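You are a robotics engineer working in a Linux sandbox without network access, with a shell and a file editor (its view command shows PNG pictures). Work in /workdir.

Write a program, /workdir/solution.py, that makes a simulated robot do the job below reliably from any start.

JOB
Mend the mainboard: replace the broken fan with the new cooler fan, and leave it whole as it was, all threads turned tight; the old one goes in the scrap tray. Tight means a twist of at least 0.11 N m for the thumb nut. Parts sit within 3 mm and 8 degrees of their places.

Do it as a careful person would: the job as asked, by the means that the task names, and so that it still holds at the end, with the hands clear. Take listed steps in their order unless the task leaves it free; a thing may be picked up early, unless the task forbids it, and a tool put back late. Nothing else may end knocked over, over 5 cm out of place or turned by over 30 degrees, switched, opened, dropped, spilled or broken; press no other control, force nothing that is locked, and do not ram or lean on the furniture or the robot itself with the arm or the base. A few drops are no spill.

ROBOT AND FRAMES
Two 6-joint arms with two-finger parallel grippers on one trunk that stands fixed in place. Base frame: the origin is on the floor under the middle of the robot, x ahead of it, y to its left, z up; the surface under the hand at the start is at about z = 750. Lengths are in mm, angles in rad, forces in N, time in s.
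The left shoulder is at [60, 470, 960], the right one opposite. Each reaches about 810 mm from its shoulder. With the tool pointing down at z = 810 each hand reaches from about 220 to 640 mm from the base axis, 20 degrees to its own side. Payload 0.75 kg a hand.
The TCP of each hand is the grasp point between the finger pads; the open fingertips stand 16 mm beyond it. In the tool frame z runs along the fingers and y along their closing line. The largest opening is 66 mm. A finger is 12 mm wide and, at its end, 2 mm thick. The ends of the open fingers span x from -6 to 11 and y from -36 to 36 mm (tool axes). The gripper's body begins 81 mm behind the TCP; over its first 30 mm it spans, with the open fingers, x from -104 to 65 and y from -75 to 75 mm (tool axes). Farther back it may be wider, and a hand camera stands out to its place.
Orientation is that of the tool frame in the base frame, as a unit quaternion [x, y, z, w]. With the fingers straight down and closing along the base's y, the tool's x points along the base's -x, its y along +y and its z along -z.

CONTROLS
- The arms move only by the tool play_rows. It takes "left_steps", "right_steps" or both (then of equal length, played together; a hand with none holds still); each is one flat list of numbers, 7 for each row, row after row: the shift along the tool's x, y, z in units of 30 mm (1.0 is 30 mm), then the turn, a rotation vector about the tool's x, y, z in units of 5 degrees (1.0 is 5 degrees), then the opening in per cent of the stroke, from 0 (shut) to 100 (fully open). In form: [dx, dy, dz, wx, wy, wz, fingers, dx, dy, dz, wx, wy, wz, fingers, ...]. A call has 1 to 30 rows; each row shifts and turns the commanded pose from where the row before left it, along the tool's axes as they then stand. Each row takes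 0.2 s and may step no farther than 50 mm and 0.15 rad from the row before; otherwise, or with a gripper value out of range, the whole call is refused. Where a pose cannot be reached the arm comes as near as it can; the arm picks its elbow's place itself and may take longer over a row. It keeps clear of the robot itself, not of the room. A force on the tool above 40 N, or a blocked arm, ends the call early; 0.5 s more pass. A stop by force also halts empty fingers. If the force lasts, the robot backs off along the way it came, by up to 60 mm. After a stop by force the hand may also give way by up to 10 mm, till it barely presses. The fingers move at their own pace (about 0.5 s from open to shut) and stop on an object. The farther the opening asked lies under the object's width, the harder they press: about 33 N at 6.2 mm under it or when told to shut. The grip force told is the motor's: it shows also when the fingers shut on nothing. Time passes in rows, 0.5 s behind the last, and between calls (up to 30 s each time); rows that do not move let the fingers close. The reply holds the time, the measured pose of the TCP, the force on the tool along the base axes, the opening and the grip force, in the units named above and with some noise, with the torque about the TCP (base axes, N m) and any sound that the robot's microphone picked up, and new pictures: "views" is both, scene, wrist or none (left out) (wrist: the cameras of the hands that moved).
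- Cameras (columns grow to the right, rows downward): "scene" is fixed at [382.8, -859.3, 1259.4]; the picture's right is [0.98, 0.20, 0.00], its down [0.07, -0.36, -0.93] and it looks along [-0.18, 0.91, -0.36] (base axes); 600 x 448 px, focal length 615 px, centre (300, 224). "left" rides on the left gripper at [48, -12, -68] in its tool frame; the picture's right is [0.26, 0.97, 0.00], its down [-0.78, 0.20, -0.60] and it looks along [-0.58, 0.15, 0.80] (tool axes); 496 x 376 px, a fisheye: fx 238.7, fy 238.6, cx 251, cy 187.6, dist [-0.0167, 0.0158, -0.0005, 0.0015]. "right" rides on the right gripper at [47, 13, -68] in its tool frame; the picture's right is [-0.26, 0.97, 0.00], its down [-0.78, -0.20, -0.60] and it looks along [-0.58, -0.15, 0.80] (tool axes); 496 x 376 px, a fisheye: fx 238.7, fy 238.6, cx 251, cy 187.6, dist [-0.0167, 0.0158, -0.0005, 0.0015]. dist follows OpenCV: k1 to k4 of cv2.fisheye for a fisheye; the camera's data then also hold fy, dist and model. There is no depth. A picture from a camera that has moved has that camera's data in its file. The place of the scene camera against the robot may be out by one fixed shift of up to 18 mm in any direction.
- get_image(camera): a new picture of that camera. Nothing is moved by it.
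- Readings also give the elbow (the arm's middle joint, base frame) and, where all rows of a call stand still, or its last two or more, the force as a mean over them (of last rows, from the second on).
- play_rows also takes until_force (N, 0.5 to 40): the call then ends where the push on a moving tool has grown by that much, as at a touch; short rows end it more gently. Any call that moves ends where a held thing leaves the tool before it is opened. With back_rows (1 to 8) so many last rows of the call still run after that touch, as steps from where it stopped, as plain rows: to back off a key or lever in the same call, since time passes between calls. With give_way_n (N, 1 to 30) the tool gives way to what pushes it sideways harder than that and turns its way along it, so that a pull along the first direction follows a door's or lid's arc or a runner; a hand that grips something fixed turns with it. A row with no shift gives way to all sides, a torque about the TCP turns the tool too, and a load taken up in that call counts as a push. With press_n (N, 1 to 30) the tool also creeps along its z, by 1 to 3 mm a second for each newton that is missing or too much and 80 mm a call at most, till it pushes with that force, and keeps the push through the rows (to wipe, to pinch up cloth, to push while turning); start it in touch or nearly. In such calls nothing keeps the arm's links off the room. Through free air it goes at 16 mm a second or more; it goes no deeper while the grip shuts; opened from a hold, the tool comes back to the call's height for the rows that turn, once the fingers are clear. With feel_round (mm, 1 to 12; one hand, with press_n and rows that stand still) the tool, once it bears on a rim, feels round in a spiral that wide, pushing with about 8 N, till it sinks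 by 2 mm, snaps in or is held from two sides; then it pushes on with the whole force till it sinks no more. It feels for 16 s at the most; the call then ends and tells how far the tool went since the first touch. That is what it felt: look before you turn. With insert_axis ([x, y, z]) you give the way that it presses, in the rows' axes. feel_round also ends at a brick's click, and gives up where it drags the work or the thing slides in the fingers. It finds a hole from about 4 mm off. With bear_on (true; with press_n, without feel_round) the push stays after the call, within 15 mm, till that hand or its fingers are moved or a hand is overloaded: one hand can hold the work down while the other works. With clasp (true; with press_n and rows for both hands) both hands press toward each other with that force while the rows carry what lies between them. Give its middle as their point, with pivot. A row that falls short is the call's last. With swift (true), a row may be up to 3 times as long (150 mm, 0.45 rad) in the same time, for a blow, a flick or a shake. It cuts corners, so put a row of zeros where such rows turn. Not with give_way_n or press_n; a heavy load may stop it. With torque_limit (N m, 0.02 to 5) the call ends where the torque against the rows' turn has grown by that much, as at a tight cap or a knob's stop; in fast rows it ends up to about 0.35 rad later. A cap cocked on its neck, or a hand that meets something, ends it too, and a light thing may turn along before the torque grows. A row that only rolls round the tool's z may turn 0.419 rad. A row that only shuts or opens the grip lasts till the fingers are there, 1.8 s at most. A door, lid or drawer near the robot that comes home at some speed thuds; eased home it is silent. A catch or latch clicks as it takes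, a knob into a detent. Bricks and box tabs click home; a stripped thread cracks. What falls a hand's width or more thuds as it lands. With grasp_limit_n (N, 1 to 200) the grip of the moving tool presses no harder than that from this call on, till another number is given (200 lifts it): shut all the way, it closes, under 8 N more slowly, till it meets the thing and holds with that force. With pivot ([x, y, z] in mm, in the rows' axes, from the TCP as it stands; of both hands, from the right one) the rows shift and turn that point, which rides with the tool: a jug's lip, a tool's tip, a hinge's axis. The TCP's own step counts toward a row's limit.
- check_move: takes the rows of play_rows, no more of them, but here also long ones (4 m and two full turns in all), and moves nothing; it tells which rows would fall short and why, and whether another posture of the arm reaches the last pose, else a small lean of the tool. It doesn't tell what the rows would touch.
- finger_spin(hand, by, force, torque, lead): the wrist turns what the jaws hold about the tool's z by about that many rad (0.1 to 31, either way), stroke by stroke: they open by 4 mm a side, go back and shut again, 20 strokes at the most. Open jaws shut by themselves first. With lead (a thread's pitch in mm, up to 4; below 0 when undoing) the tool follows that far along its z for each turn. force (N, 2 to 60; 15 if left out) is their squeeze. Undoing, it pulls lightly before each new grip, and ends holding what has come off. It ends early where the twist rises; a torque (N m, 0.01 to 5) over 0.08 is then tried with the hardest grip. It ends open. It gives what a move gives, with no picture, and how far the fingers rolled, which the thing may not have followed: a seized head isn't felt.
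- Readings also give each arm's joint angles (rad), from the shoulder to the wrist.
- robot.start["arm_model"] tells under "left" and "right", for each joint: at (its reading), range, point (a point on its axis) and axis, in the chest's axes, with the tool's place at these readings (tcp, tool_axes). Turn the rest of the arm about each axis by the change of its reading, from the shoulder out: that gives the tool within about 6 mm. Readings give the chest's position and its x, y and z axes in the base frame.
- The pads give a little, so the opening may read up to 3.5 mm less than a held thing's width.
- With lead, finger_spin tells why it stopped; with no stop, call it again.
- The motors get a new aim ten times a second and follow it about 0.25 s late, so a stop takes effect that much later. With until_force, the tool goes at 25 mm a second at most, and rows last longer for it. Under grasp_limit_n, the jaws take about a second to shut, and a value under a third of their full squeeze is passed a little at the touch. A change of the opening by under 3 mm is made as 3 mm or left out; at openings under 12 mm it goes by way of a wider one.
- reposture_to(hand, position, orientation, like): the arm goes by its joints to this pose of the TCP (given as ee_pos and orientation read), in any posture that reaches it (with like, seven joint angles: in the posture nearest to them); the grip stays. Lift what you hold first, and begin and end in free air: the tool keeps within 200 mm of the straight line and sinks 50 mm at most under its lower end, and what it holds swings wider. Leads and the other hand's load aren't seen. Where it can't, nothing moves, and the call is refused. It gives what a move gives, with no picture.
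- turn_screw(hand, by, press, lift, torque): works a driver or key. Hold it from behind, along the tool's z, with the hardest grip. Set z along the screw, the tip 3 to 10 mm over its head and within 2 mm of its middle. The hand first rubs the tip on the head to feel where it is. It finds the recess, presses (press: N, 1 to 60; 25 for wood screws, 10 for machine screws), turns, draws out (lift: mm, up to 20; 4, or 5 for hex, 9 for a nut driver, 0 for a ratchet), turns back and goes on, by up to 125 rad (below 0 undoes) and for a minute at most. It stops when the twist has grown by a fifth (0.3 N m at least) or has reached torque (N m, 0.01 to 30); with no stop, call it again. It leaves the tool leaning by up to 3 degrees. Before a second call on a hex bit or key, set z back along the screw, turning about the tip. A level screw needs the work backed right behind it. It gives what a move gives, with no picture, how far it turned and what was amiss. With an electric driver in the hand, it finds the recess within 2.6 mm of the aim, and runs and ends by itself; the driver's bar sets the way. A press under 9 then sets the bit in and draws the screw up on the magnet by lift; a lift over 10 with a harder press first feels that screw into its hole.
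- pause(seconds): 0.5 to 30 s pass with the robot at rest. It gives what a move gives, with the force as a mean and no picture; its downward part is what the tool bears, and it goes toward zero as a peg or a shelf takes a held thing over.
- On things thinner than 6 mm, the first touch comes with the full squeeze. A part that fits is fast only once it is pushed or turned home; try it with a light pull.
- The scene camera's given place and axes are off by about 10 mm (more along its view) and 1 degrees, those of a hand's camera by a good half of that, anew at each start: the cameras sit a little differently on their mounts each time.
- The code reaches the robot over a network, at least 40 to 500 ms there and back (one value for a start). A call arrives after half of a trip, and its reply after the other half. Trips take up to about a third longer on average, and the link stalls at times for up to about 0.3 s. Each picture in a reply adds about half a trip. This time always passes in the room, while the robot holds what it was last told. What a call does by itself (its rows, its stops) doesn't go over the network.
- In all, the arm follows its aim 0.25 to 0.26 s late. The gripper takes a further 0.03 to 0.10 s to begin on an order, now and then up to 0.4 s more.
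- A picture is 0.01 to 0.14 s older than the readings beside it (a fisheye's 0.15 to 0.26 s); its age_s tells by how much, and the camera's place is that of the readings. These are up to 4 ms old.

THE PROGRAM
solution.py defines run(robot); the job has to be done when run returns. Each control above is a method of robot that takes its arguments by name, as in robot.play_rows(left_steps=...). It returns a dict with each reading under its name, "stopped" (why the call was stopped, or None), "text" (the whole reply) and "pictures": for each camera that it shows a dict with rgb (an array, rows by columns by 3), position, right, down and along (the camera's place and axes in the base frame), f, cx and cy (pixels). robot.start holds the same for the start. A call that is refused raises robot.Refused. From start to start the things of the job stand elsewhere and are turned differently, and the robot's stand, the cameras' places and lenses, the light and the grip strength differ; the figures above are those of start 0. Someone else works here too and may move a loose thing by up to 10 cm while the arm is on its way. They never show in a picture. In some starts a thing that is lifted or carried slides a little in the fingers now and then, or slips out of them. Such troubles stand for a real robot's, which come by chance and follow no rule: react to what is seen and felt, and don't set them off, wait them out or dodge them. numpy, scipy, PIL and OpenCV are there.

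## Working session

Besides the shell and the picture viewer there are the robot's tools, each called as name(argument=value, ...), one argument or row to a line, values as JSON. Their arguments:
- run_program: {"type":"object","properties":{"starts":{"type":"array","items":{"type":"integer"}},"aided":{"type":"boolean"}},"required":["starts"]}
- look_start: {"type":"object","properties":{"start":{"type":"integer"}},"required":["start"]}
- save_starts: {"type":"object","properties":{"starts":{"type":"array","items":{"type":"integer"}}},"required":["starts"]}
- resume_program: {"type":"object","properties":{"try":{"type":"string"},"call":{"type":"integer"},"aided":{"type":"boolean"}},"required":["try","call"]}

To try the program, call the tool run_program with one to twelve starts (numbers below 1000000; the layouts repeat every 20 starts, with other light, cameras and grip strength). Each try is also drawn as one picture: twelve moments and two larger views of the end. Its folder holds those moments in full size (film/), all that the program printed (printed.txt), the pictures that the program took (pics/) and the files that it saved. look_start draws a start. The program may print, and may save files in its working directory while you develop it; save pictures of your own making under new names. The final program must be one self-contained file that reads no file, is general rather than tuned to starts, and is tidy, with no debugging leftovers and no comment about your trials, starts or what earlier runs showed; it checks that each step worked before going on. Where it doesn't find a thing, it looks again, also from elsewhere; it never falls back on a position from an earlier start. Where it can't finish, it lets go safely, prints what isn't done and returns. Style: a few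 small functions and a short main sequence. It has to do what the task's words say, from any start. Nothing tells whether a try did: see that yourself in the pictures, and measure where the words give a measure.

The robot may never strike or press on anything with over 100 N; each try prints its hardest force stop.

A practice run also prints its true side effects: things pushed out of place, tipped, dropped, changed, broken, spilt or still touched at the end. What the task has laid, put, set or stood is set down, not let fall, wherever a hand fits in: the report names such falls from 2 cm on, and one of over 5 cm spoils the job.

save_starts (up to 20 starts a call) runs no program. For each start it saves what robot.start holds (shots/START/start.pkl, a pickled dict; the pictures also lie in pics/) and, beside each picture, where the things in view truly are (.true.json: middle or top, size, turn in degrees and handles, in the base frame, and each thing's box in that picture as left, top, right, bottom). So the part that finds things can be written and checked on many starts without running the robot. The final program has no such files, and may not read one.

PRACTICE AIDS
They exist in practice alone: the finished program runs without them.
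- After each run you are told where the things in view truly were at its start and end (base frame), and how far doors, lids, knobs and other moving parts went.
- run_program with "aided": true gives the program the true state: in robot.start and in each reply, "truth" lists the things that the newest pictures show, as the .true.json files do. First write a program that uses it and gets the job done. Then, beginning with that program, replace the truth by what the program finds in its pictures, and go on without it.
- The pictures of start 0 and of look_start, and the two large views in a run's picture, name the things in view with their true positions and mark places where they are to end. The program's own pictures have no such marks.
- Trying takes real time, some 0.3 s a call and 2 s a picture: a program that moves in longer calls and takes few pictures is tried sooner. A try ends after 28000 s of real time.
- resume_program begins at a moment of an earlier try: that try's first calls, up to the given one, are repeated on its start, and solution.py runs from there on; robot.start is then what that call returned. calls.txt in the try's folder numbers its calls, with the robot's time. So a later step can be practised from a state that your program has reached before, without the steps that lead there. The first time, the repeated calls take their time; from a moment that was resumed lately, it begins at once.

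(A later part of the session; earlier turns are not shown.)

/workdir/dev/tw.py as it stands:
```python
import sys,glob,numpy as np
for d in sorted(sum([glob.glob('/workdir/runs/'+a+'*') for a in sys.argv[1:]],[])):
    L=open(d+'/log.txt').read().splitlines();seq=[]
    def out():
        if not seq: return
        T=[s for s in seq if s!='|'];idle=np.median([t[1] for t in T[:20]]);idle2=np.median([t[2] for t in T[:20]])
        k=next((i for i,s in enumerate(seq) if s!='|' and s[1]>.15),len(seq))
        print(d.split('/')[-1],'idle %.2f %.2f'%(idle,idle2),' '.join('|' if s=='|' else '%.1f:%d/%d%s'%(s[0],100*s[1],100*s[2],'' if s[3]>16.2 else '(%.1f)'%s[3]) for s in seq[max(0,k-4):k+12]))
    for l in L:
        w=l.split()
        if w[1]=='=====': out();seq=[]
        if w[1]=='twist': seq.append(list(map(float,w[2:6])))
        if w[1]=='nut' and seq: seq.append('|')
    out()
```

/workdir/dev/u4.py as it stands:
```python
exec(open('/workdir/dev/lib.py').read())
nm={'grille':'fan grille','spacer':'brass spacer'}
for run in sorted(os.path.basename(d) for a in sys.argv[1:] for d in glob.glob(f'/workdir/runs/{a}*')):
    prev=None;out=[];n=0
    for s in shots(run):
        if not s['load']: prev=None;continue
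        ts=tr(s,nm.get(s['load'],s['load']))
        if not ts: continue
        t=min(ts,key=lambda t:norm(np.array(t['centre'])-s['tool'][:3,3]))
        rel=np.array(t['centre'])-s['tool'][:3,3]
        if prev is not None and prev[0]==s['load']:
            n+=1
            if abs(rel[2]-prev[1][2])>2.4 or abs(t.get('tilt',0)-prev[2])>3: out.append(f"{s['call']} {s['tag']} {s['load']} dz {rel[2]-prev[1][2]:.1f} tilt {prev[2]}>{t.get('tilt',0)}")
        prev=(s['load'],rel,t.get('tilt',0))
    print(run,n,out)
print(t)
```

run_program(
  starts=[33,35,36,37,38,39,40,41,42,43,44,45],
  aided=true,
)

```text
start 33: the program ran to its end; ended at 1728 s after 1046 calls; force stops 0; side effects: none; picture: runs/028_start33/film.png
truly, at the start (base frame, mm): mainboard middle [374.0, -131.0, 805.0], turned -89.0 degrees; cooler fan middle [415.0, 64.0, 757.0], turned -78.0 degrees; air duct middle [374.0, -131.0, 820.0], turned -89.0 degrees; dust filter middle [374.0, -131.0, 831.0], turned -89.0 degrees; fan grille middle [374.0, -131.0, 840.0], turned -89.0 degrees; brass spacer middle [354.0, -111.0, 849.0], turned -89.0 degrees; brass spacer middle [394.0, -151.0, 849.0], turned -89.0 degrees; thumb nut middle [354.0, -111.0, 860.0], turned -89.0 degrees; thumb nut middle [394.0, -151.0, 860.0], turned -89.0 degrees; broken fan middle [374.0, -131.0, 805.0], turned -89.0 degrees; scrap top [390.0, 235.0, 754.0], turned -92.0 degrees; hard drive middle [592.0, -345.0, 760.0], turned -89.0 degrees; hard drive middle [593.0, -216.0, 760.0], turned -91.0 degrees; scrap tray middle [390.0, 235.0, 765.0], turned -92.0 degrees; cross screwdriver middle [535.0, -505.0, 765.0], turned -86.0 degrees; hard drive middle [592.0, -85.0, 760.0], turned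 -88.0 degrees
truly, at the end (base frame, mm): mainboard middle [373.0, -131.0, 805.0], turned -90.0 degrees; cooler fan middle [373.0, -132.0, 805.0], turned -90.0 degrees; air duct middle [373.0, -132.0, 820.0], turned -90.0 degrees; dust filter middle [373.0, -132.0, 831.0], turned -90.0 degrees; fan grille middle [373.0, -132.0, 840.0], turned -90.0 degrees; brass spacer middle [353.0, -112.0, 849.0], turned -91.0 degrees; brass spacer middle [393.0, -151.0, 849.0], turned -84.0 degrees; thumb nut middle [393.0, -151.0, 860.0], turned 167.0 degrees; broken fan middle [392.0, 230.0, 761.0], turned -90.0 degrees; scrap top [390.0, 235.0, 754.0], turned -92.0 degrees; scrap tray middle [390.0, 235.0, 765.0], turned -92.0 degrees; cross screwdriver middle [535.0, -505.0, 765.0], turned -86.0 degrees; usb stick middle [600.0, -520.0, 754.0], turned -80.0 degrees; hard drive middle [592.0, -345.0, 760.0], turned -89.0 degrees; dock test button middle [659.0, -480.0, 777.0], slid to -0.0 (shut 0.0, open 2.0); dock erase button middle [659.0, -525.0, 777.0], slid to -0.0 (shut 0.0, open 2.0)
truly, parts that move: dock test button slides from 0 (shut) to 2 (open) mm: -0 at the start, -0 to -0 on the way, -0 at the end; dock clone button slides from 0 (shut) to 2 (open) mm: -0 at the start, -0 to -0 on the way, -0 at the end; dock erase button slides from 0 (shut) to 2 (open) mm: -0 at the start, -0 to -0 on the way, -0 at the end
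The fan is replaced and both thumb nuts are tight.

start 35: the program ran to its end; ended at 1453 s after 866 calls; force stops 0; side effects: none; picture: runs/028_start35/film.png
truly, at the start (base frame, mm): mainboard middle [297.0, -286.0, 805.0], turned -87.0 degrees; cooler fan middle [372.0, -90.0, 757.0], turned -89.0 degrees; air duct middle [297.0, -286.0, 820.0], turned -87.0 degrees; dust filter middle [297.0, -286.0, 831.0], turned -87.0 degrees; fan grille middle [297.0, -286.0, 840.0], turned -87.0 degrees; brass spacer middle [276.0, -267.0, 849.0], turned -87.0 degrees; brass spacer middle [319.0, -305.0, 849.0], turned -87.0 degrees; thumb nut middle [276.0, -267.0, 860.0], turned -87.0 degrees; thumb nut middle [319.0, -305.0, 860.0], turned -87.0 degrees; broken fan middle [297.0, -286.0, 805.0], turned -87.0 degrees; scrap top [314.0, 104.0, 754.0], turned -2.0 degrees; hard drive middle [492.0, -445.0, 760.0], turned -89.0 degrees; hard drive middle [493.0, -316.0, 760.0], turned -91.0 degrees; cross screwdriver middle [435.0, -605.0, 765.0], turned -86.0 degrees; computer side cover middle [680.0, 670.0, 905.0], turned -87.0 degrees; paper ball middle [588.0, 262.0, 768.0]
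truly, at the end (base frame, mm): mainboard middle [295.0, -287.0, 805.0], turned -87.0 degrees; cooler fan middle [295.0, -287.0, 805.0], turned -87.0 degrees; air duct middle [295.0, -288.0, 820.0], turned -87.0 degrees; dust filter middle [295.0, -288.0, 831.0], turned -87.0 degrees; fan grille middle [295.0, -287.0, 840.0], turned -87.0 degrees; brass spacer middle [274.0, -268.0, 849.0], turned -84.0 degrees; brass spacer middle [316.0, -306.0, 849.0], turned -78.0 degrees; thumb nut middle [274.0, -268.0, 860.0], turned -169.0 degrees; thumb nut middle [316.0, -306.0, 860.0], turned -164.0 degrees; broken fan middle [319.0, 107.0, 761.0], turned -86.0 degrees; scrap top [314.0, 104.0, 754.0], turned -2.0 degrees; cross screwdriver middle [435.0, -605.0, 765.0], turned -86.0 degrees; hard drive middle [492.0, -445.0, 760.0], turned -89.0 degrees; scrap tray middle [314.0, 104.0, 765.0], turned -2.0 degrees; usb stick middle [500.0, -620.0, 754.0], turned -80.0 degrees; dock clone button middle [559.0, -535.0, 777.0], slid to -0.0 (shut 0.0, open 2.0)
truly, parts that move: dock clone button slides from 0 (shut) to 2 (open) mm: -0 at the start, -0 to -0 on the way, -0 at the end; dock test button slides from 0 (shut) to 2 (open) mm: -0 at the start, -0 to -0 on the way, -0 at the end; label print button slides from 0 (shut) to 2 (open) mm: -0 at the start, -0 to -0 on the way, -0 at the end; dock erase button slides from 0 (shut) to 2 (open) mm: -0 at the start, -0 to -0 on the way, -0 at the end
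Mishap: stopped in row 8 (left hand): the arm was blocked; the commanded pose is now the measured one.
The fan is replaced and both thumb nuts are tight.

start 36: the program ran to its end; ended at 1799 s after 1163 calls; force stops 0; side effects: none; picture: runs/028_start36/film.png
truly, at the start (base frame, mm): mainboard middle [340.0, -144.0, 805.0], turned -102.0 degrees; cooler fan middle [370.0, 105.0, 757.0], turned -82.0 degrees; air duct middle [340.0, -144.0, 820.0], turned -102.0 degrees; dust filter middle [340.0, -144.0, 831.0], turned -102.0 degrees; fan grille middle [340.0, -144.0, 840.0], turned -102.0 degrees; brass spacer middle [325.0, -120.0, 849.0], turned -102.0 degrees; brass spacer middle [355.0, -168.0, 849.0], turned -102.0 degrees; thumb nut middle [325.0, -120.0, 860.0], turned -102.0 degrees; thumb nut middle [355.0, -168.0, 860.0], turned -102.0 degrees; broken fan middle [340.0, -144.0, 805.0], turned -102.0 degrees; scrap top [345.0, 217.0, 754.0], turned -49.0 degrees; scrap tray middle [345.0, 217.0, 765.0], turned -49.0 degrees; hard drive middle [542.0, -85.0, 760.0], turned -89.0 degrees; patch lead middle [553.0, 109.0, 753.0]; right patch plug middle [618.0, 10.0, 757.0], turned -90.0 degrees; left patch plug middle [618.0, 110.0, 757.0], turned -90.0 degrees
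truly, at the end (base frame, mm): mainboard middle [339.0, -144.0, 805.0], turned -103.0 degrees; cooler fan middle [339.0, -144.0, 805.0], turned -103.0 degrees; air duct middle [339.0, -144.0, 820.0], turned -103.0 degrees; dust filter middle [339.0, -144.0, 831.0], turned -103.0 degrees; fan grille middle [339.0, -144.0, 840.0], turned -103.0 degrees; brass spacer middle [324.0, -120.0, 849.0], turned -103.0 degrees; brass spacer middle [354.0, -168.0, 849.0], turned -103.0 degrees; thumb nut middle [324.0, -120.0, 860.0], turned 148.0 degrees; thumb nut middle [354.0, -168.0, 860.0], turned 105.0 degrees; broken fan middle [345.0, 218.0, 761.0], turned -106.0 degrees; scrap top [346.0, 216.0, 754.0], turned -49.0 degrees; cross screwdriver middle [485.0, -505.0, 765.0], turned -86.0 degrees; scrap tray middle [346.0, 216.0, 765.0], turned -49.0 degrees; usb stick middle [550.0, -520.0, 754.0], turned -80.0 degrees; hard drive middle [542.0, -345.0, 760.0], turned -89.0 degrees; dock test button middle [609.0, -480.0, 777.0], slid to -0.0 (shut 0.0, open 2.0)
truly, parts that move: dock clone button slides from 0 (shut) to 2 (open) mm: -0 at the start, -0 to -0 on the way, -0 at the end; dock test button slides from 0 (shut) to 2 (open) mm: -0 at the start, -0 to -0 on the way, -0 at the end
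Mishap: the broken fan is not where it was.
The fan is replaced and both thumb nuts are tight.

start 37: the program ran to its end; ended at 1606 s after 1068 calls; force stops 0; side effects: none; picture: runs/028_start37/film.png
truly, at the start (base frame, mm): mainboard middle [346.0, -263.0, 805.0], turned -84.0 degrees; cooler fan middle [390.0, -45.0, 757.0], turned -86.0 degrees; air duct middle [346.0, -263.0, 820.0], turned -84.0 degrees; dust filter middle [346.0, -263.0, 831.0], turned -84.0 degrees; fan grille middle [346.0, -263.0, 840.0], turned -84.0 degrees; brass spacer middle [324.0, -246.0, 849.0], turned -84.0 degrees; brass spacer middle [368.0, -281.0, 849.0], turned -84.0 degrees; thumb nut middle [324.0, -246.0, 860.0], turned -84.0 degrees; thumb nut middle [368.0, -281.0, 860.0], turned -84.0 degrees; broken fan middle [346.0, -263.0, 805.0], turned -84.0 degrees; scrap top [340.0, 135.0, 754.0], turned -92.0 degrees; scrap tray middle [340.0, 135.0, 765.0], turned -92.0 degrees; hard drive middle [542.0, -445.0, 760.0], turned -89.0 degrees; hard drive middle [543.0, -316.0, 760.0], turned -91.0 degrees; patch lead middle [552.0, 9.0, 753.0]; cross screwdriver middle [485.0, -605.0, 765.0], turned -86.0 degrees
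truly, at the end (base frame, mm): mainboard middle [345.0, -264.0, 805.0], turned -85.0 degrees; cooler fan middle [345.0, -264.0, 805.0], turned -85.0 degrees; air duct middle [344.0, -264.0, 820.0], turned -85.0 degrees; dust filter middle [344.0, -263.0, 831.0], turned -85.0 degrees; fan grille middle [344.0, -264.0, 840.0], turned -85.0 degrees; brass spacer middle [323.0, -246.0, 849.0], turned -85.0 degrees; brass spacer middle [366.0, -281.0, 849.0], turned -84.0 degrees; thumb nut middle [323.0, -246.0, 860.0], turned -172.0 degrees; thumb nut middle [366.0, -282.0, 860.0], turned -122.0 degrees; broken fan middle [344.0, 127.0, 761.0], turned -83.0 degrees; scrap top [340.0, 135.0, 754.0], turned -92.0 degrees; cross screwdriver middle [485.0, -605.0, 765.0], turned -86.0 degrees; scrap tray middle [340.0, 135.0, 765.0], turned -92.0 degrees; hard drive middle [542.0, -445.0, 760.0], turned -89.0 degrees; usb stick middle [550.0, -620.0, 754.0], turned -80.0 degrees; dock clone button middle [609.0, -535.0, 777.0], slid to -0.0 (shut 0.0, open 2.0)
truly, parts that move: dock clone button slides from 0 (shut) to 2 (open) mm: -0 at the start, -0 to -0 on the way, -0 at the end; dock test button slides from 0 (shut) to 2 (open) mm: -0 at the start, -0 to -0 on the way, -0 at the end; dock erase button slides from 0 (shut) to 2 (open) mm: -0 at the start, -0 to -0 on the way, -0 at the end; label print button slides from 0 (shut) to 2 (open) mm: -0 at the start, -0 to -0 on the way, -0 at the end
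Mishap: the broken fan is not where it was.
The fan is replaced and both thumb nuts are tight.

start 38: the program ran to its end; ended at 1784 s after 1116 calls; force stops 0; side effects: none; picture: runs/028_start38/film.png
truly, at the start (base frame, mm): mainboard middle [338.0, -153.0, 805.0], turned -79.0 degrees; cooler fan middle [370.0, 55.0, 757.0], turned -82.0 degrees; air duct middle [338.0, -153.0, 820.0], turned -79.0 degrees; dust filter middle [338.0, -153.0, 831.0], turned -79.0 degrees; fan grille middle [338.0, -153.0, 840.0], turned -79.0 degrees; brass spacer middle [315.0, -137.0, 849.0], turned -79.0 degrees; brass spacer middle [361.0, -169.0, 849.0], turned -79.0 degrees; thumb nut middle [315.0, -137.0, 860.0], turned -79.0 degrees; thumb nut middle [361.0, -169.0, 860.0], turned -79.0 degrees; broken fan middle [338.0, -153.0, 805.0], turned -79.0 degrees; scrap top [340.0, 185.0, 754.0], turned -92.0 degrees; scrap tray middle [340.0, 185.0, 765.0], turned -92.0 degrees; patch lead middle [553.0, 59.0, 753.0]; hard drive middle [542.0, -135.0, 760.0], turned -89.0 degrees; left patch plug middle [618.0, 60.0, 757.0], turned -90.0 degrees; right patch plug middle [618.0, -40.0, 757.0], turned -90.0 degrees
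truly, at the end (base frame, mm): mainboard middle [337.0, -155.0, 805.0], turned -79.0 degrees; cooler fan middle [336.0, -155.0, 805.0], turned -79.0 degrees; air duct middle [336.0, -155.0, 820.0], turned -79.0 degrees; dust filter middle [336.0, -155.0, 831.0], turned -79.0 degrees; fan grille middle [337.0, -155.0, 840.0], turned -79.0 degrees; brass spacer middle [360.0, -171.0, 849.0], turned -79.0 degrees; thumb nut middle [360.0, -171.0, 860.0], turned 162.0 degrees; broken fan middle [341.0, 187.0, 761.0], turned -80.0 degrees; scrap top [339.0, 191.0, 754.0], turned -92.0 degrees; cross screwdriver middle [485.0, -555.0, 765.0], turned -86.0 degrees; scrap tray middle [339.0, 191.0, 765.0], turned -92.0 degrees; hard drive middle [542.0, -395.0, 760.0], turned -89.0 degrees; usb stick middle [550.0, -570.0, 754.0], turned -80.0 degrees; dock clone button middle [609.0, -485.0, 777.0], slid to -0.0 (shut 0.0, open 2.0); dock test button middle [609.0, -530.0, 777.0], slid to -0.0 (shut 0.0, open 2.0); dock erase button middle [609.0, -575.0, 777.0], slid to -0.0 (shut 0.0, open 2.0)
truly, parts that move: dock clone button slides from 0 (shut) to 2 (open) mm: -0 at the start, -0 to -0 on the way, -0 at the end; dock test button slides from 0 (shut) to 2 (open) mm: -0 at the start, -0 to -0 on the way, -0 at the end; dock erase button slides from 0 (shut) to 2 (open) mm: -0 at the start, -0 to -0 on the way, -0 at the end
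The fan is replaced and both thumb nuts are tight.

start 39: the program ran to its end; ended at 1571 s after 1100 calls; force stops 0; side effects: none; picture: runs/028_start39/film.png
truly, at the start (base frame, mm): mainboard middle [388.0, -135.0, 805.0], turned -86.0 degrees; cooler fan middle [432.0, 14.0, 757.0], turned -85.0 degrees; air duct middle [388.0, -135.0, 820.0], turned -86.0 degrees; dust filter middle [388.0, -135.0, 831.0], turned -86.0 degrees; fan grille middle [388.0, -135.0, 840.0], turned -86.0 degrees; brass spacer middle [366.0, -117.0, 849.0], turned -86.0 degrees; brass spacer middle [409.0, -153.0, 849.0], turned -86.0 degrees; thumb nut middle [366.0, -117.0, 860.0], turned -86.0 degrees; thumb nut middle [409.0, -153.0, 860.0], turned -86.0 degrees; broken fan middle [388.0, -135.0, 805.0], turned -86.0 degrees; scrap top [390.0, 135.0, 754.0], turned -92.0 degrees; scrap tray middle [390.0, 135.0, 765.0], turned -92.0 degrees; patch lead middle [602.0, 9.0, 753.0]; steel parts dish middle [590.0, 185.0, 771.0], turned -90.0 degrees; hard drive middle [592.0, -185.0, 760.0], turned -89.0 degrees; left patch plug middle [668.0, 10.0, 757.0], turned -90.0 degrees
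truly, at the end (base frame, mm): mainboard middle [387.0, -135.0, 805.0], turned -86.0 degrees; cooler fan middle [387.0, -135.0, 805.0], turned -86.0 degrees; air duct middle [386.0, -135.0, 820.0], turned -86.0 degrees; dust filter middle [387.0, -135.0, 831.0], turned -85.0 degrees; fan grille middle [387.0, -135.0, 840.0], turned -85.0 degrees; brass spacer middle [365.0, -117.0, 849.0], turned -86.0 degrees; brass spacer middle [408.0, -153.0, 849.0], turned -63.0 degrees; thumb nut middle [365.0, -117.0, 860.0], turned -169.0 degrees; thumb nut middle [408.0, -154.0, 860.0], turned -123.0 degrees; broken fan middle [395.0, 130.0, 761.0], turned -87.0 degrees; scrap top [390.0, 135.0, 754.0], turned -92.0 degrees; cross screwdriver middle [535.0, -605.0, 765.0], turned -86.0 degrees; scrap tray middle [390.0, 135.0, 765.0], turned -92.0 degrees; hard drive middle [592.0, -445.0, 760.0], turned -89.0 degrees; usb stick middle [600.0, -620.0, 754.0], turned -80.0 degrees; dock clone button middle [659.0, -535.0, 777.0], slid to -0.0 (shut 0.0, open 2.0)
truly, parts that move: dock clone button slides from 0 (shut) to 2 (open) mm: -0 at the start, -0 to -0 on the way, -0 at the end; dock test button slides from 0 (shut) to 2 (open) mm: -0 at the start, -0 to -0 on the way, -0 at the end; label print button slides from 0 (shut) to 2 (open) mm: -0 at the start, -0 to -0 on the way, -0 at the end
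The fan is replaced and both thumb nuts are tight.

start 40: the program ran to its end; ended at 1655 s after 988 calls; force stops 0; side effects: none; picture: runs/028_start40/film.png
truly, at the start (base frame, mm): mainboard middle [288.0, -144.0, 805.0], turned -90.0 degrees; cooler fan middle [345.0, 142.0, 757.0], turned -86.0 degrees; air duct middle [288.0, -144.0, 820.0], turned -90.0 degrees; dust filter middle [288.0, -144.0, 831.0], turned -90.0 degrees; fan grille middle [288.0, -144.0, 840.0], turned -90.0 degrees; brass spacer middle [268.0, -124.0, 849.0], turned -90.0 degrees; brass spacer middle [308.0, -164.0, 849.0], turned -90.0 degrees; thumb nut middle [268.0, -124.0, 860.0], turned -90.0 degrees; thumb nut middle [308.0, -164.0, 860.0], turned -90.0 degrees; broken fan middle [288.0, -144.0, 805.0], turned -90.0 degrees; scrap top [265.0, 242.0, 754.0], turned 133.0 degrees; cross screwdriver middle [435.0, -455.0, 765.0], turned -86.0 degrees; usb stick middle [500.0, -470.0, 754.0], turned -80.0 degrees; dock erase button middle [559.0, -475.0, 777.0], slid to -0.0 (shut 0.0, open 2.0); dock test button middle [559.0, -430.0, 777.0], slid to -0.0 (shut 0.0, open 2.0); dock clone button middle [559.0, -385.0, 777.0], slid to -0.0 (shut 0.0, open 2.0)
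truly, at the end (base frame, mm): mainboard middle [286.0, -146.0, 805.0], turned -89.0 degrees; cooler fan middle [286.0, -146.0, 805.0], turned -89.0 degrees; air duct middle [286.0, -146.0, 820.0], turned -89.0 degrees; dust filter middle [286.0, -146.0, 831.0], turned -89.0 degrees; fan grille middle [286.0, -146.0, 840.0], turned -89.0 degrees; brass spacer middle [266.0, -126.0, 849.0], turned -90.0 degrees; brass spacer middle [306.0, -166.0, 849.0], turned -90.0 degrees; thumb nut middle [266.0, -126.0, 860.0], turned 151.0 degrees; thumb nut middle [306.0, -165.0, 860.0], turned 121.0 degrees; broken fan middle [263.0, 244.0, 761.0], turned -90.0 degrees; scrap top [265.0, 242.0, 754.0], turned 133.0 degrees; scrap tray middle [265.0, 242.0, 765.0], turned 133.0 degrees; cross screwdriver middle [435.0, -455.0, 765.0], turned -86.0 degrees; usb stick middle [500.0, -470.0, 754.0], turned -80.0 degrees; memory module middle [440.0, -669.0, 752.0], turned 2.0 degrees; dock erase button middle [559.0, -475.0, 777.0], slid to -0.0 (shut 0.0, open 2.0)
truly, parts that move: dock erase button slides from 0 (shut) to 2 (open) mm: -0 at the start, -0 to -0 on the way, -0 at the end; dock test button slides from 0 (shut) to 2 (open) mm: -0 at the start, -0 to -0 on the way, -0 at the end; dock clone button slides from 0 (shut) to 2 (open) mm: -0 at the start, -0 to -0 on the way, -0 at the end
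The fan is replaced and both thumb nuts are tight.

start 41: the program ran to its end; ended at 1660 s after 994 calls; force stops 0; side effects: none; picture: runs/028_start41/film.png
truly, at the start (base frame, mm): mainboard middle [326.0, -135.0, 805.0], turned -95.0 degrees; cooler fan middle [387.0, 30.0, 757.0], turned -86.0 degrees; air duct middle [326.0, -135.0, 820.0], turned -95.0 degrees; dust filter middle [326.0, -135.0, 831.0], turned -95.0 degrees; fan grille middle [326.0, -135.0, 840.0], turned -95.0 degrees; brass spacer middle [308.0, -113.0, 849.0], turned -95.0 degrees; brass spacer middle [344.0, -157.0, 849.0], turned -95.0 degrees; thumb nut middle [308.0, -113.0, 860.0], turned -95.0 degrees; thumb nut middle [344.0, -157.0, 860.0], turned -95.0 degrees; broken fan middle [326.0, -135.0, 805.0], turned -95.0 degrees; scrap top [340.0, 185.0, 754.0], turned -92.0 degrees; scrap tray middle [340.0, 185.0, 765.0], turned -92.0 degrees; hard drive middle [543.0, -266.0, 760.0], turned -91.0 degrees; hard drive middle [542.0, -135.0, 760.0], turned -89.0 degrees; hard drive middle [542.0, -395.0, 760.0], turned -89.0 degrees; patch lead middle [553.0, 59.0, 753.0]
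truly, at the end (base frame, mm): mainboard middle [325.0, -136.0, 805.0], turned -95.0 degrees; cooler fan middle [325.0, -136.0, 805.0], turned -95.0 degrees; air duct middle [325.0, -137.0, 820.0], turned -95.0 degrees; dust filter middle [325.0, -137.0, 831.0], turned -95.0 degrees; fan grille middle [325.0, -137.0, 840.0], turned -95.0 degrees; brass spacer middle [307.0, -114.0, 849.0], turned -94.0 degrees; brass spacer middle [343.0, -158.0, 849.0], turned -95.0 degrees; thumb nut middle [307.0, -114.0, 860.0], turned 151.0 degrees; thumb nut middle [343.0, -158.0, 860.0], turned 116.0 degrees; broken fan middle [339.0, 185.0, 761.0], turned -94.0 degrees; scrap top [340.0, 185.0, 754.0], turned -92.0 degrees; cross screwdriver middle [485.0, -555.0, 765.0], turned -86.0 degrees; scrap tray middle [340.0, 185.0, 765.0], turned -92.0 degrees; hard drive middle [542.0, -395.0, 760.0], turned -89.0 degrees; usb stick middle [550.0, -570.0, 754.0], turned -80.0 degrees; dock clone button middle [609.0, -485.0, 777.0], slid to -0.0 (shut 0.0, open 2.0)
truly, parts that move: label print button slides from 0 (shut) to 2 (open) mm: -0 at the start, -0 to -0 on the way, -0 at the end; dock clone button slides from 0 (shut) to 2 (open) mm: -0 at the start, -0 to -0 on the way, -0 at the end; dock test button slides from 0 (shut) to 2 (open) mm: -0 at the start, -0 to -0 on the way, -0 at the end; dock erase button slides from 0 (shut) to 2 (open) mm: -0 at the start, -0 to -0 on the way, -0 at the end
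Mishap: the broken fan is not where it was.
Mishap: stopped in row 2 (right hand): the held thing left the tool; the commanded pose is now the measured one.
The fan is replaced and both thumb nuts are tight.

start 42: the program ran to its end; ended at 1686 s after 1071 calls; force stops 0; side effects: none; picture: runs/028_start42/film.png
truly, at the start (base frame, mm): mainboard middle [394.0, -153.0, 805.0], turned -89.0 degrees; cooler fan middle [399.0, 84.0, 757.0], turned -80.0 degrees; air duct middle [394.0, -153.0, 820.0], turned -89.0 degrees; dust filter middle [394.0, -153.0, 831.0], turned -89.0 degrees; fan grille middle [394.0, -153.0, 840.0], turned -89.0 degrees; brass spacer middle [373.0, -134.0, 849.0], turned -89.0 degrees; brass spacer middle [414.0, -173.0, 849.0], turned -89.0 degrees; thumb nut middle [373.0, -134.0, 860.0], turned -89.0 degrees; thumb nut middle [414.0, -173.0, 860.0], turned -89.0 degrees; broken fan middle [394.0, -153.0, 805.0], turned -89.0 degrees; scrap top [403.0, 200.0, 754.0], turned -158.0 degrees; cross screwdriver middle [535.0, -505.0, 765.0], turned -86.0 degrees; hard drive middle [592.0, -345.0, 760.0], turned -89.0 degrees; dock clone button middle [659.0, -435.0, 777.0], slid to -0.0 (shut 0.0, open 2.0); usb stick middle [600.0, -520.0, 754.0], turned -80.0 degrees; hard drive middle [593.0, -216.0, 760.0], turned -91.0 degrees
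truly, at the end (base frame, mm): mainboard middle [392.0, -153.0, 805.0], turned -89.0 degrees; cooler fan middle [392.0, -153.0, 805.0], turned -89.0 degrees; air duct middle [392.0, -154.0, 820.0], turned -89.0 degrees; dust filter middle [392.0, -154.0, 831.0], turned -89.0 degrees; fan grille middle [392.0, -154.0, 840.0], turned -89.0 degrees; brass spacer middle [372.0, -134.0, 849.0], turned -83.0 degrees; brass spacer middle [412.0, -173.0, 849.0], turned -90.0 degrees; thumb nut middle [372.0, -134.0, 860.0], turned 179.0 degrees; thumb nut middle [412.0, -173.0, 860.0], turned -128.0 degrees; broken fan middle [402.0, 198.0, 761.0], turned -90.0 degrees; cross screwdriver middle [535.0, -505.0, 765.0], turned -86.0 degrees; scrap tray middle [403.0, 200.0, 765.0], turned -158.0 degrees; usb stick middle [600.0, -520.0, 754.0], turned -80.0 degrees; hard drive middle [592.0, -345.0, 760.0], turned -89.0 degrees; memory module middle [540.0, -719.0, 752.0], turned 2.0 degrees; dock test button middle [659.0, -480.0, 777.0], slid to -0.0 (shut 0.0, open 2.0)
truly, parts that move: dock clone button slides from 0 (shut) to 2 (open) mm: -0 at the start, -0 to -0 on the way, -0 at the end; dock test button slides from 0 (shut) to 2 (open) mm: -0 at the start, -0 to -0 on the way, -0 at the end; dock erase button slides from 0 (shut) to 2 (open) mm: -0 at the start, -0 to -0 on the way, -0 at the end; label print button slides from 0 (shut) to 2 (open) mm: -0 at the start, -0 to -0 on the way, -0 at the end
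The fan is replaced and both thumb nuts are tight.

start 43: the program ran to its end; ended at 1731 s after 1044 calls; force stops 0; side effects: none; picture: runs/028_start43/film.png
truly, at the start (base frame, mm): mainboard middle [293.0, -142.0, 805.0], turned -86.0 degrees; cooler fan middle [351.0, 83.0, 757.0], turned -87.0 degrees; air duct middle [293.0, -142.0, 820.0], turned -86.0 degrees; dust filter middle [293.0, -142.0, 831.0], turned -86.0 degrees; fan grille middle [293.0, -142.0, 840.0], turned -86.0 degrees; brass spacer middle [272.0, -123.0, 849.0], turned -86.0 degrees; brass spacer middle [315.0, -161.0, 849.0], turned -86.0 degrees; thumb nut middle [272.0, -123.0, 860.0], turned -86.0 degrees; thumb nut middle [315.0, -161.0, 860.0], turned -86.0 degrees; broken fan middle [293.0, -142.0, 805.0], turned -86.0 degrees; scrap top [290.0, 235.0, 754.0], turned -92.0 degrees; hard drive middle [492.0, -85.0, 760.0], turned -88.0 degrees; patch lead middle [502.0, 109.0, 753.0]; hard drive middle [493.0, -216.0, 760.0], turned -91.0 degrees; right patch plug middle [568.0, 10.0, 757.0], turned -90.0 degrees; hard drive middle [492.0, -345.0, 760.0], turned -89.0 degrees
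truly, at the end (base frame, mm): mainboard middle [292.0, -143.0, 805.0], turned -86.0 degrees; cooler fan middle [292.0, -144.0, 805.0], turned -86.0 degrees; air duct middle [292.0, -143.0, 820.0], turned -86.0 degrees; dust filter middle [292.0, -143.0, 831.0], turned -86.0 degrees; fan grille middle [292.0, -143.0, 840.0], turned -86.0 degrees; brass spacer middle [270.0, -125.0, 849.0], turned -86.0 degrees; brass spacer middle [313.0, -162.0, 849.0], turned -86.0 degrees; thumb nut middle [271.0, -125.0, 860.0], turned -172.0 degrees; thumb nut middle [313.0, -162.0, 860.0], turned -171.0 degrees; broken fan middle [294.0, 232.0, 761.0], turned -86.0 degrees; scrap top [290.0, 236.0, 754.0], turned -92.0 degrees; cross screwdriver middle [435.0, -505.0, 765.0], turned -86.0 degrees; scrap tray middle [290.0, 236.0, 765.0], turned -92.0 degrees; usb stick middle [500.0, -520.0, 754.0], turned -80.0 degrees; dock test button middle [559.0, -480.0, 777.0], slid to -0.0 (shut 0.0, open 2.0); dock erase button middle [559.0, -525.0, 777.0], slid to -0.0 (shut 0.0, open 2.0)
truly, parts that move: label print button slides from 0 (shut) to 2 (open) mm: -0 at the start, -0 to -0 on the way, -0 at the end; dock test button slides from 0 (shut) to 2 (open) mm: -0 at the start, -0 to -0 on the way, -0 at the end; dock erase button slides from 0 (shut) to 2 (open) mm: -0 at the start, -0 to -0 on the way, -0 at the end; dock clone button slides from 0 (shut) to 2 (open) mm: -0 at the start, -0 to -0 on the way, -0 at the end
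Mishap: the cooler fan is not where it was.
The fan is replaced and both thumb nuts are tight.

start 44: the program ran to its end; ended at 1714 s after 998 calls; force stops 0; side effects: none; picture: runs/028_start44/film.png
truly, at the start (base frame, mm): mainboard middle [326.0, -158.0, 805.0], turned -108.0 degrees; cooler fan middle [397.0, 113.0, 757.0], turned -87.0 degrees; air duct middle [326.0, -158.0, 820.0], turned -108.0 degrees; dust filter middle [326.0, -158.0, 831.0], turned -108.0 degrees; fan grille middle [326.0, -158.0, 840.0], turned -108.0 degrees; brass spacer middle [313.0, -133.0, 849.0], turned -108.0 degrees; brass spacer middle [339.0, -183.0, 849.0], turned -108.0 degrees; thumb nut middle [313.0, -133.0, 860.0], turned -108.0 degrees; thumb nut middle [339.0, -183.0, 860.0], turned -108.0 degrees; broken fan middle [326.0, -158.0, 805.0], turned -108.0 degrees; scrap top [316.0, 245.0, 754.0], turned 124.0 degrees; hard drive middle [542.0, -35.0, 760.0], turned -88.0 degrees; cross screwdriver middle [485.0, -455.0, 765.0], turned -86.0 degrees; hard drive middle [542.0, -295.0, 760.0], turned -89.0 degrees; scrap tray middle [316.0, 245.0, 765.0], turned 124.0 degrees; hard drive middle [543.0, -166.0, 760.0], turned -91.0 degrees
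truly, at the end (base frame, mm): mainboard middle [324.0, -159.0, 805.0], turned -107.0 degrees; cooler fan middle [324.0, -160.0, 805.0], turned -107.0 degrees; air duct middle [324.0, -160.0, 820.0], turned -107.0 degrees; dust filter middle [324.0, -159.0, 831.0], turned -107.0 degrees; fan grille middle [324.0, -160.0, 840.0], turned -107.0 degrees; brass spacer middle [311.0, -134.0, 849.0], turned -108.0 degrees; brass spacer middle [337.0, -185.0, 849.0], turned -107.0 degrees; thumb nut middle [311.0, -134.0, 860.0], turned 96.0 degrees; thumb nut middle [337.0, -184.0, 860.0], turned 136.0 degrees; broken fan middle [317.0, 248.0, 761.0], turned -107.0 degrees; scrap top [316.0, 245.0, 754.0], turned 124.0 degrees; scrap tray middle [316.0, 245.0, 765.0], turned 124.0 degrees; cross screwdriver middle [485.0, -455.0, 765.0], turned -86.0 degrees; usb stick middle [550.0, -470.0, 754.0], turned -80.0 degrees; memory module middle [490.0, -669.0, 752.0], turned 2.0 degrees; dock erase button middle [609.0, -475.0, 777.0], slid to -0.0 (shut 0.0, open 2.0)
truly, parts that move: dock clone button slides from 0 (shut) to 2 (open) mm: -0 at the start, -0 to -0 on the way, -0 at the end; dock erase button slides from 0 (shut) to 2 (open) mm: -0 at the start, -0 to -0 on the way, -0 at the end; dock test button slides from 0 (shut) to 2 (open) mm: -0 at the start, -0 to -0 on the way, -0 at the end
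Mishap: the cooler fan is not where it was.
The fan is replaced and both thumb nuts are tight.

start 45: the program ran to its end; ended at 1391 s after 956 calls; force stops 0; side effects: none; picture: runs/028_start45/film.png
truly, at the start (base frame, mm): mainboard middle [396.0, -343.0, 805.0], turned -96.0 degrees; cooler fan middle [406.0, -118.0, 757.0], turned -76.0 degrees; air duct middle [396.0, -343.0, 820.0], turned -96.0 degrees; dust filter middle [396.0, -343.0, 831.0], turned -96.0 degrees; fan grille middle [396.0, -343.0, 840.0], turned -96.0 degrees; brass spacer middle [378.0, -321.0, 849.0], turned -96.0 degrees; brass spacer middle [413.0, -365.0, 849.0], turned -96.0 degrees; thumb nut middle [378.0, -321.0, 860.0], turned -96.0 degrees; thumb nut middle [413.0, -365.0, 860.0], turned -96.0 degrees; broken fan middle [396.0, -343.0, 805.0], turned -96.0 degrees; scrap top [413.0, 64.0, 754.0], turned 71.0 degrees; scrap tray middle [413.0, 64.0, 765.0], turned 71.0 degrees; case screw middle [572.0, 123.0, 768.0], turned 10.0 degrees; hard drive middle [593.0, -366.0, 760.0], turned -91.0 degrees; patch lead middle [602.0, -41.0, 753.0]; hard drive middle [592.0, -495.0, 760.0], turned -89.0 degrees
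truly, at the end (base frame, mm): mainboard middle [392.0, -343.0, 805.0], turned -98.0 degrees; cooler fan middle [392.0, -343.0, 805.0], turned -97.0 degrees; air duct middle [392.0, -343.0, 820.0], turned -97.0 degrees; dust filter middle [392.0, -344.0, 831.0], turned -97.0 degrees; fan grille middle [392.0, -344.0, 840.0], turned -97.0 degrees; brass spacer middle [375.0, -321.0, 849.0], turned -99.0 degrees; brass spacer middle [410.0, -366.0, 849.0], turned -97.0 degrees; thumb nut middle [375.0, -321.0, 860.0], turned -175.0 degrees; thumb nut middle [409.0, -366.0, 860.0], turned 168.0 degrees; broken fan middle [413.0, 61.0, 761.0], turned -97.0 degrees; scrap top [413.0, 64.0, 754.0], turned 71.0 degrees; cross screwdriver middle [535.0, -655.0, 765.0], turned -86.0 degrees; hard drive middle [592.0, -495.0, 760.0], turned -89.0 degrees; hard drive middle [593.0, -366.0, 760.0], turned -91.0 degrees; scrap tray middle [413.0, 64.0, 765.0], turned 71.0 degrees; usb stick middle [600.0, -670.0, 754.0], turned -80.0 degrees
truly, parts that move: dock clone button slides from 0 (shut) to 2 (open) mm: -0 at the start, -0 to -0 on the way, -0 at the end; label print button slides from 0 (shut) to 2 (open) mm: -0 at the start, -0 to -0 on the way, -0 at the end; dock test button slides from 0 (shut) to 2 (open) mm: -0 at the start, -0 to -0 on the way, -0 at the end
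The fan is replaced and both thumb nuts are tight.
```

```bash
cd /workdir; grep -B8 -A6 "MISHAP" runs/028_start35/log.txt | cut -c1-260; echo; grep -B10 -A22 "MISHAP stopped" runs/028_start41/log.txt | grep -v peaks | cut -c1-200; python3 dev/tw.py 028 | cut -c1-220; python3 dev/u4.py 028 | head -12; grep -h peck runs/028*/log.txt | awk '{print $0}' | cut -c1-70
```

```text
   0 ===== get_ready cooler fan call 0
   2 WORDS stops so far: 1 | stopped in row 8 (left hand): the arm was blocked; the commanded pose is now the measured one
   2 MISHAP stopped in row 8 (left hand): the arm was blocked; the commanded pose is now the measured one call 1
   4 ===== get_ready cooler fan call 3
  13 look find_board<get_ready 6
  13   board 0.96 0 [  4.37 -15.83   8.26  -1.39   0.68   4.32]
  13   calibration [-0.    0.01 -0.06  0.5  -0.98 -0.96] [-1.15 -0.02  4.98] 0.01 0.02 0.0
  18 look look_at<calibrate 8
  18   board 0.95 0 [-1.64  1.42 -0.35 -0.06  0.45 -0.08]

1063   slide 0 [ 0.39  0.83 29.18  0.45 -0.49 -0.1 ] [2.3, 0.8, 3.3] [-1.45 -1.5 ]
1064   slide 0 [ 0.34  0.75 28.55  0.56 -0.34 -0.19] [3.5, 3.4, 4.1] [-1.5 -1.5]
1066   slide 1 [ 0.38  0.72 28.14  0.52 -0.31 -0.13] [1.3, 2.0, 3.7] [-1.5 -1.5]
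1067   slide 2 [ 0.41  0.69 27.99  0.47 -0.36 -0.16] [2.8, 3.9, 3.2] [-1.5 -1.5]
1068   slide 3 [ 0.26  0.71 27.76  0.58 -0.15 -0.19] [1.7, 1.4, 4.0] [-1.5 -1.5]
1069   slide 4 [ 0.23  0.75 27.64  0.53 -0.21 -0.18] [3.5, 5.1, 2.9] [-1.5 -1.5]
1070   slide 5 [ 0.18  0.68 27.36  0.56 -0.23 -0.18] [4.1, 4.6, 3.7] [-1.5 -1.5]
1071   slide 6 [ 0.25  0.62 27.29  0.53 -0.27 -0.15] [4.0, 5.1, 3.0] [-1.5 -1.5]
1072   slide 7 [ 0.23  0.55 27.19  0.49 -0.29 -0.13] [4.2, 4.5, 2.4] [-1.5 -1.5]
1074 WORDS stopped in row 2 (right hand): the held thing left the tool; the commanded pose is now the measured one
1074 MISHAP stopped in row 2 (right hand): the held thing left the tool; the commanded pose is now the measured one call 612
1076 dropped dust filter [ 334.41 -138.49  883.06   -7.76 -179.77   -0.12]
1083 look find_board<recover 617
1087 look find_board<recover 619
1087   board 0.91 1 [-23.22  -1.46   1.57   0.39   0.03   0.1 ]
1092 look see_on_studs<recover 621
1092   board 0.96 0 [ 0.37 -1.18  0.25 -0.16  0.18  0.01]
1092   fit dust filter 0.86 0 [-0.26 -0.34 -0.32 -0.37  0.04  0.24]
1092 seat dust filter [-0.26 -0.34 -0.32 -0.37  0.04  0.24]
1092 ===== put_on dust filter call 621
1096 look see_on_studs<put_on 624
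1096   board 0.96 0 [ 1.08  1.56 -0.03  0.26 -0.14  0.05]
1096   fit dust filter 0.83 0 [-0.24 -0.41 -0.45 -0.12 -0.41  0.15]
1096 seat dust filter [-0.24 -0.41 -0.45 -0.12 -0.41  0.15]
1096 ===== put_on grille call 624
1101 look take_from_bench<put_on 626
1101   fit grille 0.88 0 [-0.15 -0.46 -0.51 -0.04  0.01 -0.12]
1101 seen grille [ 346.92 -374.23  748.4     0.      0.     -6.23] False
1104 look take_from_bench<put_on 628
1104   fit grille 0.81 0 [-0.33  0.07  0.57 -0.05  0.12 -0.1 ]
1104 seen grille [ 346.6  -374.12  748.98    0.      0.     -6.32] False
028_start33 idle 0.03 -0.09 1.3:6/-15 1.7:6/-13 2.1:14/-6 2.2:9/-8 2.3:16/-4 2.4:17/0 2.5:12/-6 2.7:22/1 2.7:24/6 | -2.6:15/-8 -2.5:21/7 -2.4:19/3 -2.3:28/12
028_start33 idle 0.06 -0.15 1.7:2/-7 2.1:7/-7 2.5:10/-6 2.6:15/1 2.7:18/1 2.8:14/3 | -2.6:18/-3 -2.5:19/-2 -2.4:21/7 -2.3:27/8 -2.1:23/1
028_start35 idle 0.01 -0.07 1.3:3/-3 1.7:3/-6 2.0:12/4 2.5:12/6 2.6:19/4 2.7:15/2 2.7:25/20 | -2.6:11/-1 -2.5:20/8 -2.4:24/13 -2.3:21/7
028_start35 idle 0.02 -0.09 0.9:-1/-11 1.3:1/-11 1.7:0/-11 2.0:13/-1 2.5:20/3 2.6:21/9 2.7:22/7
028_start36 idle 0.01 0.10 1.2:-2/8 1.6:4/8 2.0:2/10 2.4:13/15 2.7:18/32 | -2.6:15/18 -2.5:17/25 | -2.6:13/19 -2.5:18/23 | -2.6:9/11 -2.5:21/23 -2.4:28/32
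028_start36 idle 0.01 0.03 1.2:8/5 1.6:8/3 2.0:1/7 2.4:14/16 2.7:20/21 | -2.6:10/10 -2.5:21/21 | -2.6:10/8 -2.5:16/19 | -2.6:15/20 -2.5:15/11 -2.4:23/24 -2.3:28/32
028_start37 idle 0.05 0.05 0.8:6/5 1.2:5/0 1.6:10/3 2.0:4/8 2.4:18/20 2.5:20/17 2.7:16/16 2.7:26/25 | -2.6:13/10 -2.5:19/17 -2.4:24/23 -2.3:26/20 -2.2:36/28
028_start37 idle 0.04 0.04 1.6:12/8 1.8:0/6 2.1:13/16 2.5:13/21 2.7:21/25 2.7:24/23 | -2.6:6/8 -2.5:15/23 -2.4:24/28 -2.3:27/30 -2.2:22/27
028_start38 idle 0.01 0.04 2.2:9/13 2.4:14/8 2.5:13/11 | -2.7:16/22 -2.5:19/22 -2.4:20/26 -2.3:24/28
028_start38 idle 0.03 0.07 0.4:5/9 0.8:-3/4 1.2:3/7 1.6:4/4 2.0:17/15 2.2:6/10 2.3:10/17 2.7:17/21 2.7:19/21 | -2.6:19/20 -2.5:14/13 -2.4:14/24 | -2.7:25/26 -2.5:16/26
028_start39 idle 0.03 0.04 1.6:3/8 2.0:10/6 2.5:13/10 2.6:14/12 2.7:24/19 2.7:13/18 | -2.6:3/0 -2.3:23/28 -2.1:26/30 -2.0:26/27
028_start39 idle 0.03 0.09 0.8:0/2 1.2:6/7 1.6:0/6 2.0:10/14 2.4:18/20 2.5:18/20 2.7:25/24 2.7:22/27
028_start40 idle 0.03 -0.06 2.0:15/3 2.2:15/6 2.3:14/5 2.4:13/8 2.5:18/10 2.6:19/15 2.7:25/16 | -2.6:11/0 -2.5:19/14 -2.4:23/13 -2.3:22/15 -2.1:18/6 -2.0:18/5(16.2) | -2.6:21/7
028_start40 idle 0.04 -0.01 1.0:7/-1 1.4:7/0 1.8:5/-1 2.2:14/11 2.3:18/10 2.4:20/11 2.5:20/16 2.6:23/21 2.7:25/23 | -2.6:14/13 -2.5:26/17 -2.4:32/23
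028_start41 idle 0.07 0.03 0.8:1/-1 1.2:7/1 1.6:5/3 2.0:10/4 2.4:17/12 2.6:18/12 2.7:23/15 2.7:23/18 | -2.6:13/6 -2.5:25/19 -2.4:25/22 -2.3:21/25
028_start41 idle 0.01 -0.02 2.7:8/4 2.7:2/5 | -2.4:6/8 -2.0:16/13 -1.8:20/15 -1.7:16/12 -1.6:19/13 -1.5:19/14 -1.4:31/26
028_start42 idle 0.03 -0.01 2.2:4/2 2.6:12/8 2.8:12/2 | -2.6:20/13 -2.5:17/11 -2.4:7/-1 -2.3:19/15 | -2.6:24/15 -2.5:33/24
028_start42 idle 0.02 -0.04 2.2:10/3 2.3:13/-2 2.4:13/0 2.5:9/1 2.7:18/5 | -2.6:10/-3 -2.5:20/9 -2.4:20/10 -2.3:20/14 -2.1:26/11 -2.0:26/17
028_start43 idle 0.06 -0.04 0.9:1/-9 1.3:8/-2 1.7:3/-4 2.0:12/2 2.4:27/11 2.6:16/3 2.7:28/16
028_start43 idle 0.02 -0.07 2.2:13/1 2.3:11/7 2.4:14/5 2.5:12/1 2.6:17/4 2.7:17/9 | -2.6:12/4 -2.5:15/3 -2.4:19/5 -2.3:25/17 -2.2:31/16
028_start44 idle 0.03 -0.11 1.3:-2/-13 1.7:5/-11 2.1:8/-7 2.5:13/-4 2.6:17/-3 2.7:9/-4 2.8:11/0 | -2.6:12/-2 -2.5:22/-3 -2.4:7/-4 -2.3:26/3 -2.2:25/7 -2.0:27/7
028_start44 idle 0.03 -0.12 0.9:2/-16 1.3:-1/-16 1.7:1/-12 2.1:6/-11 2.5:17/-4 2.6:16/-1 2.7:20/0 2.7:22/5 | -2.6:11/-11 -2.5:26/7 -2.4:24/7 -2.3:30/5
028_start45 idle 0.03 -0.07 1.2:0/-6 1.6:-1/-2 2.0:12/8 2.4:14/6 2.6:21/8 2.7:23/14 2.7:20/13
028_start45 idle 0.03 -0.02 2.5:8/2 2.7:8/5 | -2.3:6/-4 -1.9:18/6 -1.8:20/7 -1.7:20/8 -1.6:17/13 -1.5:19/15 -1.4:24/14 -1.2:24/20 -1.1:26/16
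028_start33 27 ['367 set_down<shift air duct dz 2.7 tilt 1>0']
028_start35 27 []
028_start36 30 ['432 set_down<shift broken fan dz -4.4 tilt 0>1', '560 see_load_and_board<put_on cooler fan dz -4.0 tilt 1>4']
028_start37 35 []
028_start38 30 []
028_start39 31 []
028_start40 28 []
028_start41 27 ['596 see_load_and_board<put_on dust filter dz -5.4 tilt 0>1']
028_start42 28 ['545 see_load_and_board<line_up cooler fan dz -4.7 tilt 1>1']
028_start43 31 ['372 set_down<shift air duct dz -6.3 tilt 0>1']
028_start44 28 []
028_start45 29 ['222 set_down<shift spacer dz -0.5 tilt 0>6']
1328   peck [-0.16  0.13  4.59] [-0.8, -1.9, 11.9]
1547   peck [-0.63  0.38  4.99] [-7.8, -6.7, 6.6]
1142   peck [0.1  0.15 5.29] [-1.3, -1.1, 18.2]
1315   peck [0.38 0.23 5.19] [-0.7, -1.7, 16.9]
1398   peck [0.13 0.49 5.35] [-1.9, -3.3, 10.2]
1613   peck [-0.21  0.29  4.9 ] [0.2, -1.4, 12.1]
1234   peck [1.77 0.71 8.05] [6.1, 4.8, 9.2]
1247   peck [-0.31  0.21  5.03] [0.2, 0.2, 14.9]
1440   peck [-0.92 -0.28  5.39] [2.1, 1.0, 12.1]
1365   peck [0.79 0.49 7.68] [1.4, 2.3, 14.6]
1384   peck [-0.49  0.23  5.67] [-1.6, -0.6, 10.2]
1594   peck [-0.12 -0.06  4.62] [-0.4, -1.0, 15.8]
1216   peck [-0.79  0.3   5.42] [1.1, 0.5, 13.2]
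1387   peck [2.23 1.02 7.72] [4.7, 3.6, 9.9]
1398   peck [-0.03  0.47  5.01] [0.3, 2.3, 8.6]
1273   peck [-0.53  0.53  5.35] [-1.6, -1.8, 10.3]
1489   peck [-0.08  0.25  5.1 ] [-1.1, -1.2, 11.0]
1275   peck [-0.31  0.7   4.94] [-1.7, -1.6, 10.4]
1488   peck [-0.11  0.23  5.47] [-1.2, -0.7, 10.7]
1322   peck [0.02 0.5  5.62] [0.7, 1.6, 9.6]
1517   peck [-0.26  0.32  5.25] [3.4, 2.6, 11.8]
1388   peck [-0.4   0.23  5.15] [1.0, 1.8, 11.7]
1561   peck [-0.28  0.82  5.44] [-0.4, 0.5, 12.0]
1323   peck [-0.56 -0.06  5.23] [-1.1, -1.0, 10.8]
1540   peck [-0.62  0.13  5.35] [1.6, 1.8, 13.3]
1059   peck [1.41 1.51 7.47] [2.6, -0.4, 9.6]
1073   peck [-0.39  0.09  5.05] [-8.2, -5.0, 6.3]
1249   peck [-0.23  0.53  4.93] [-0.1, 0.9, 15.5]
```

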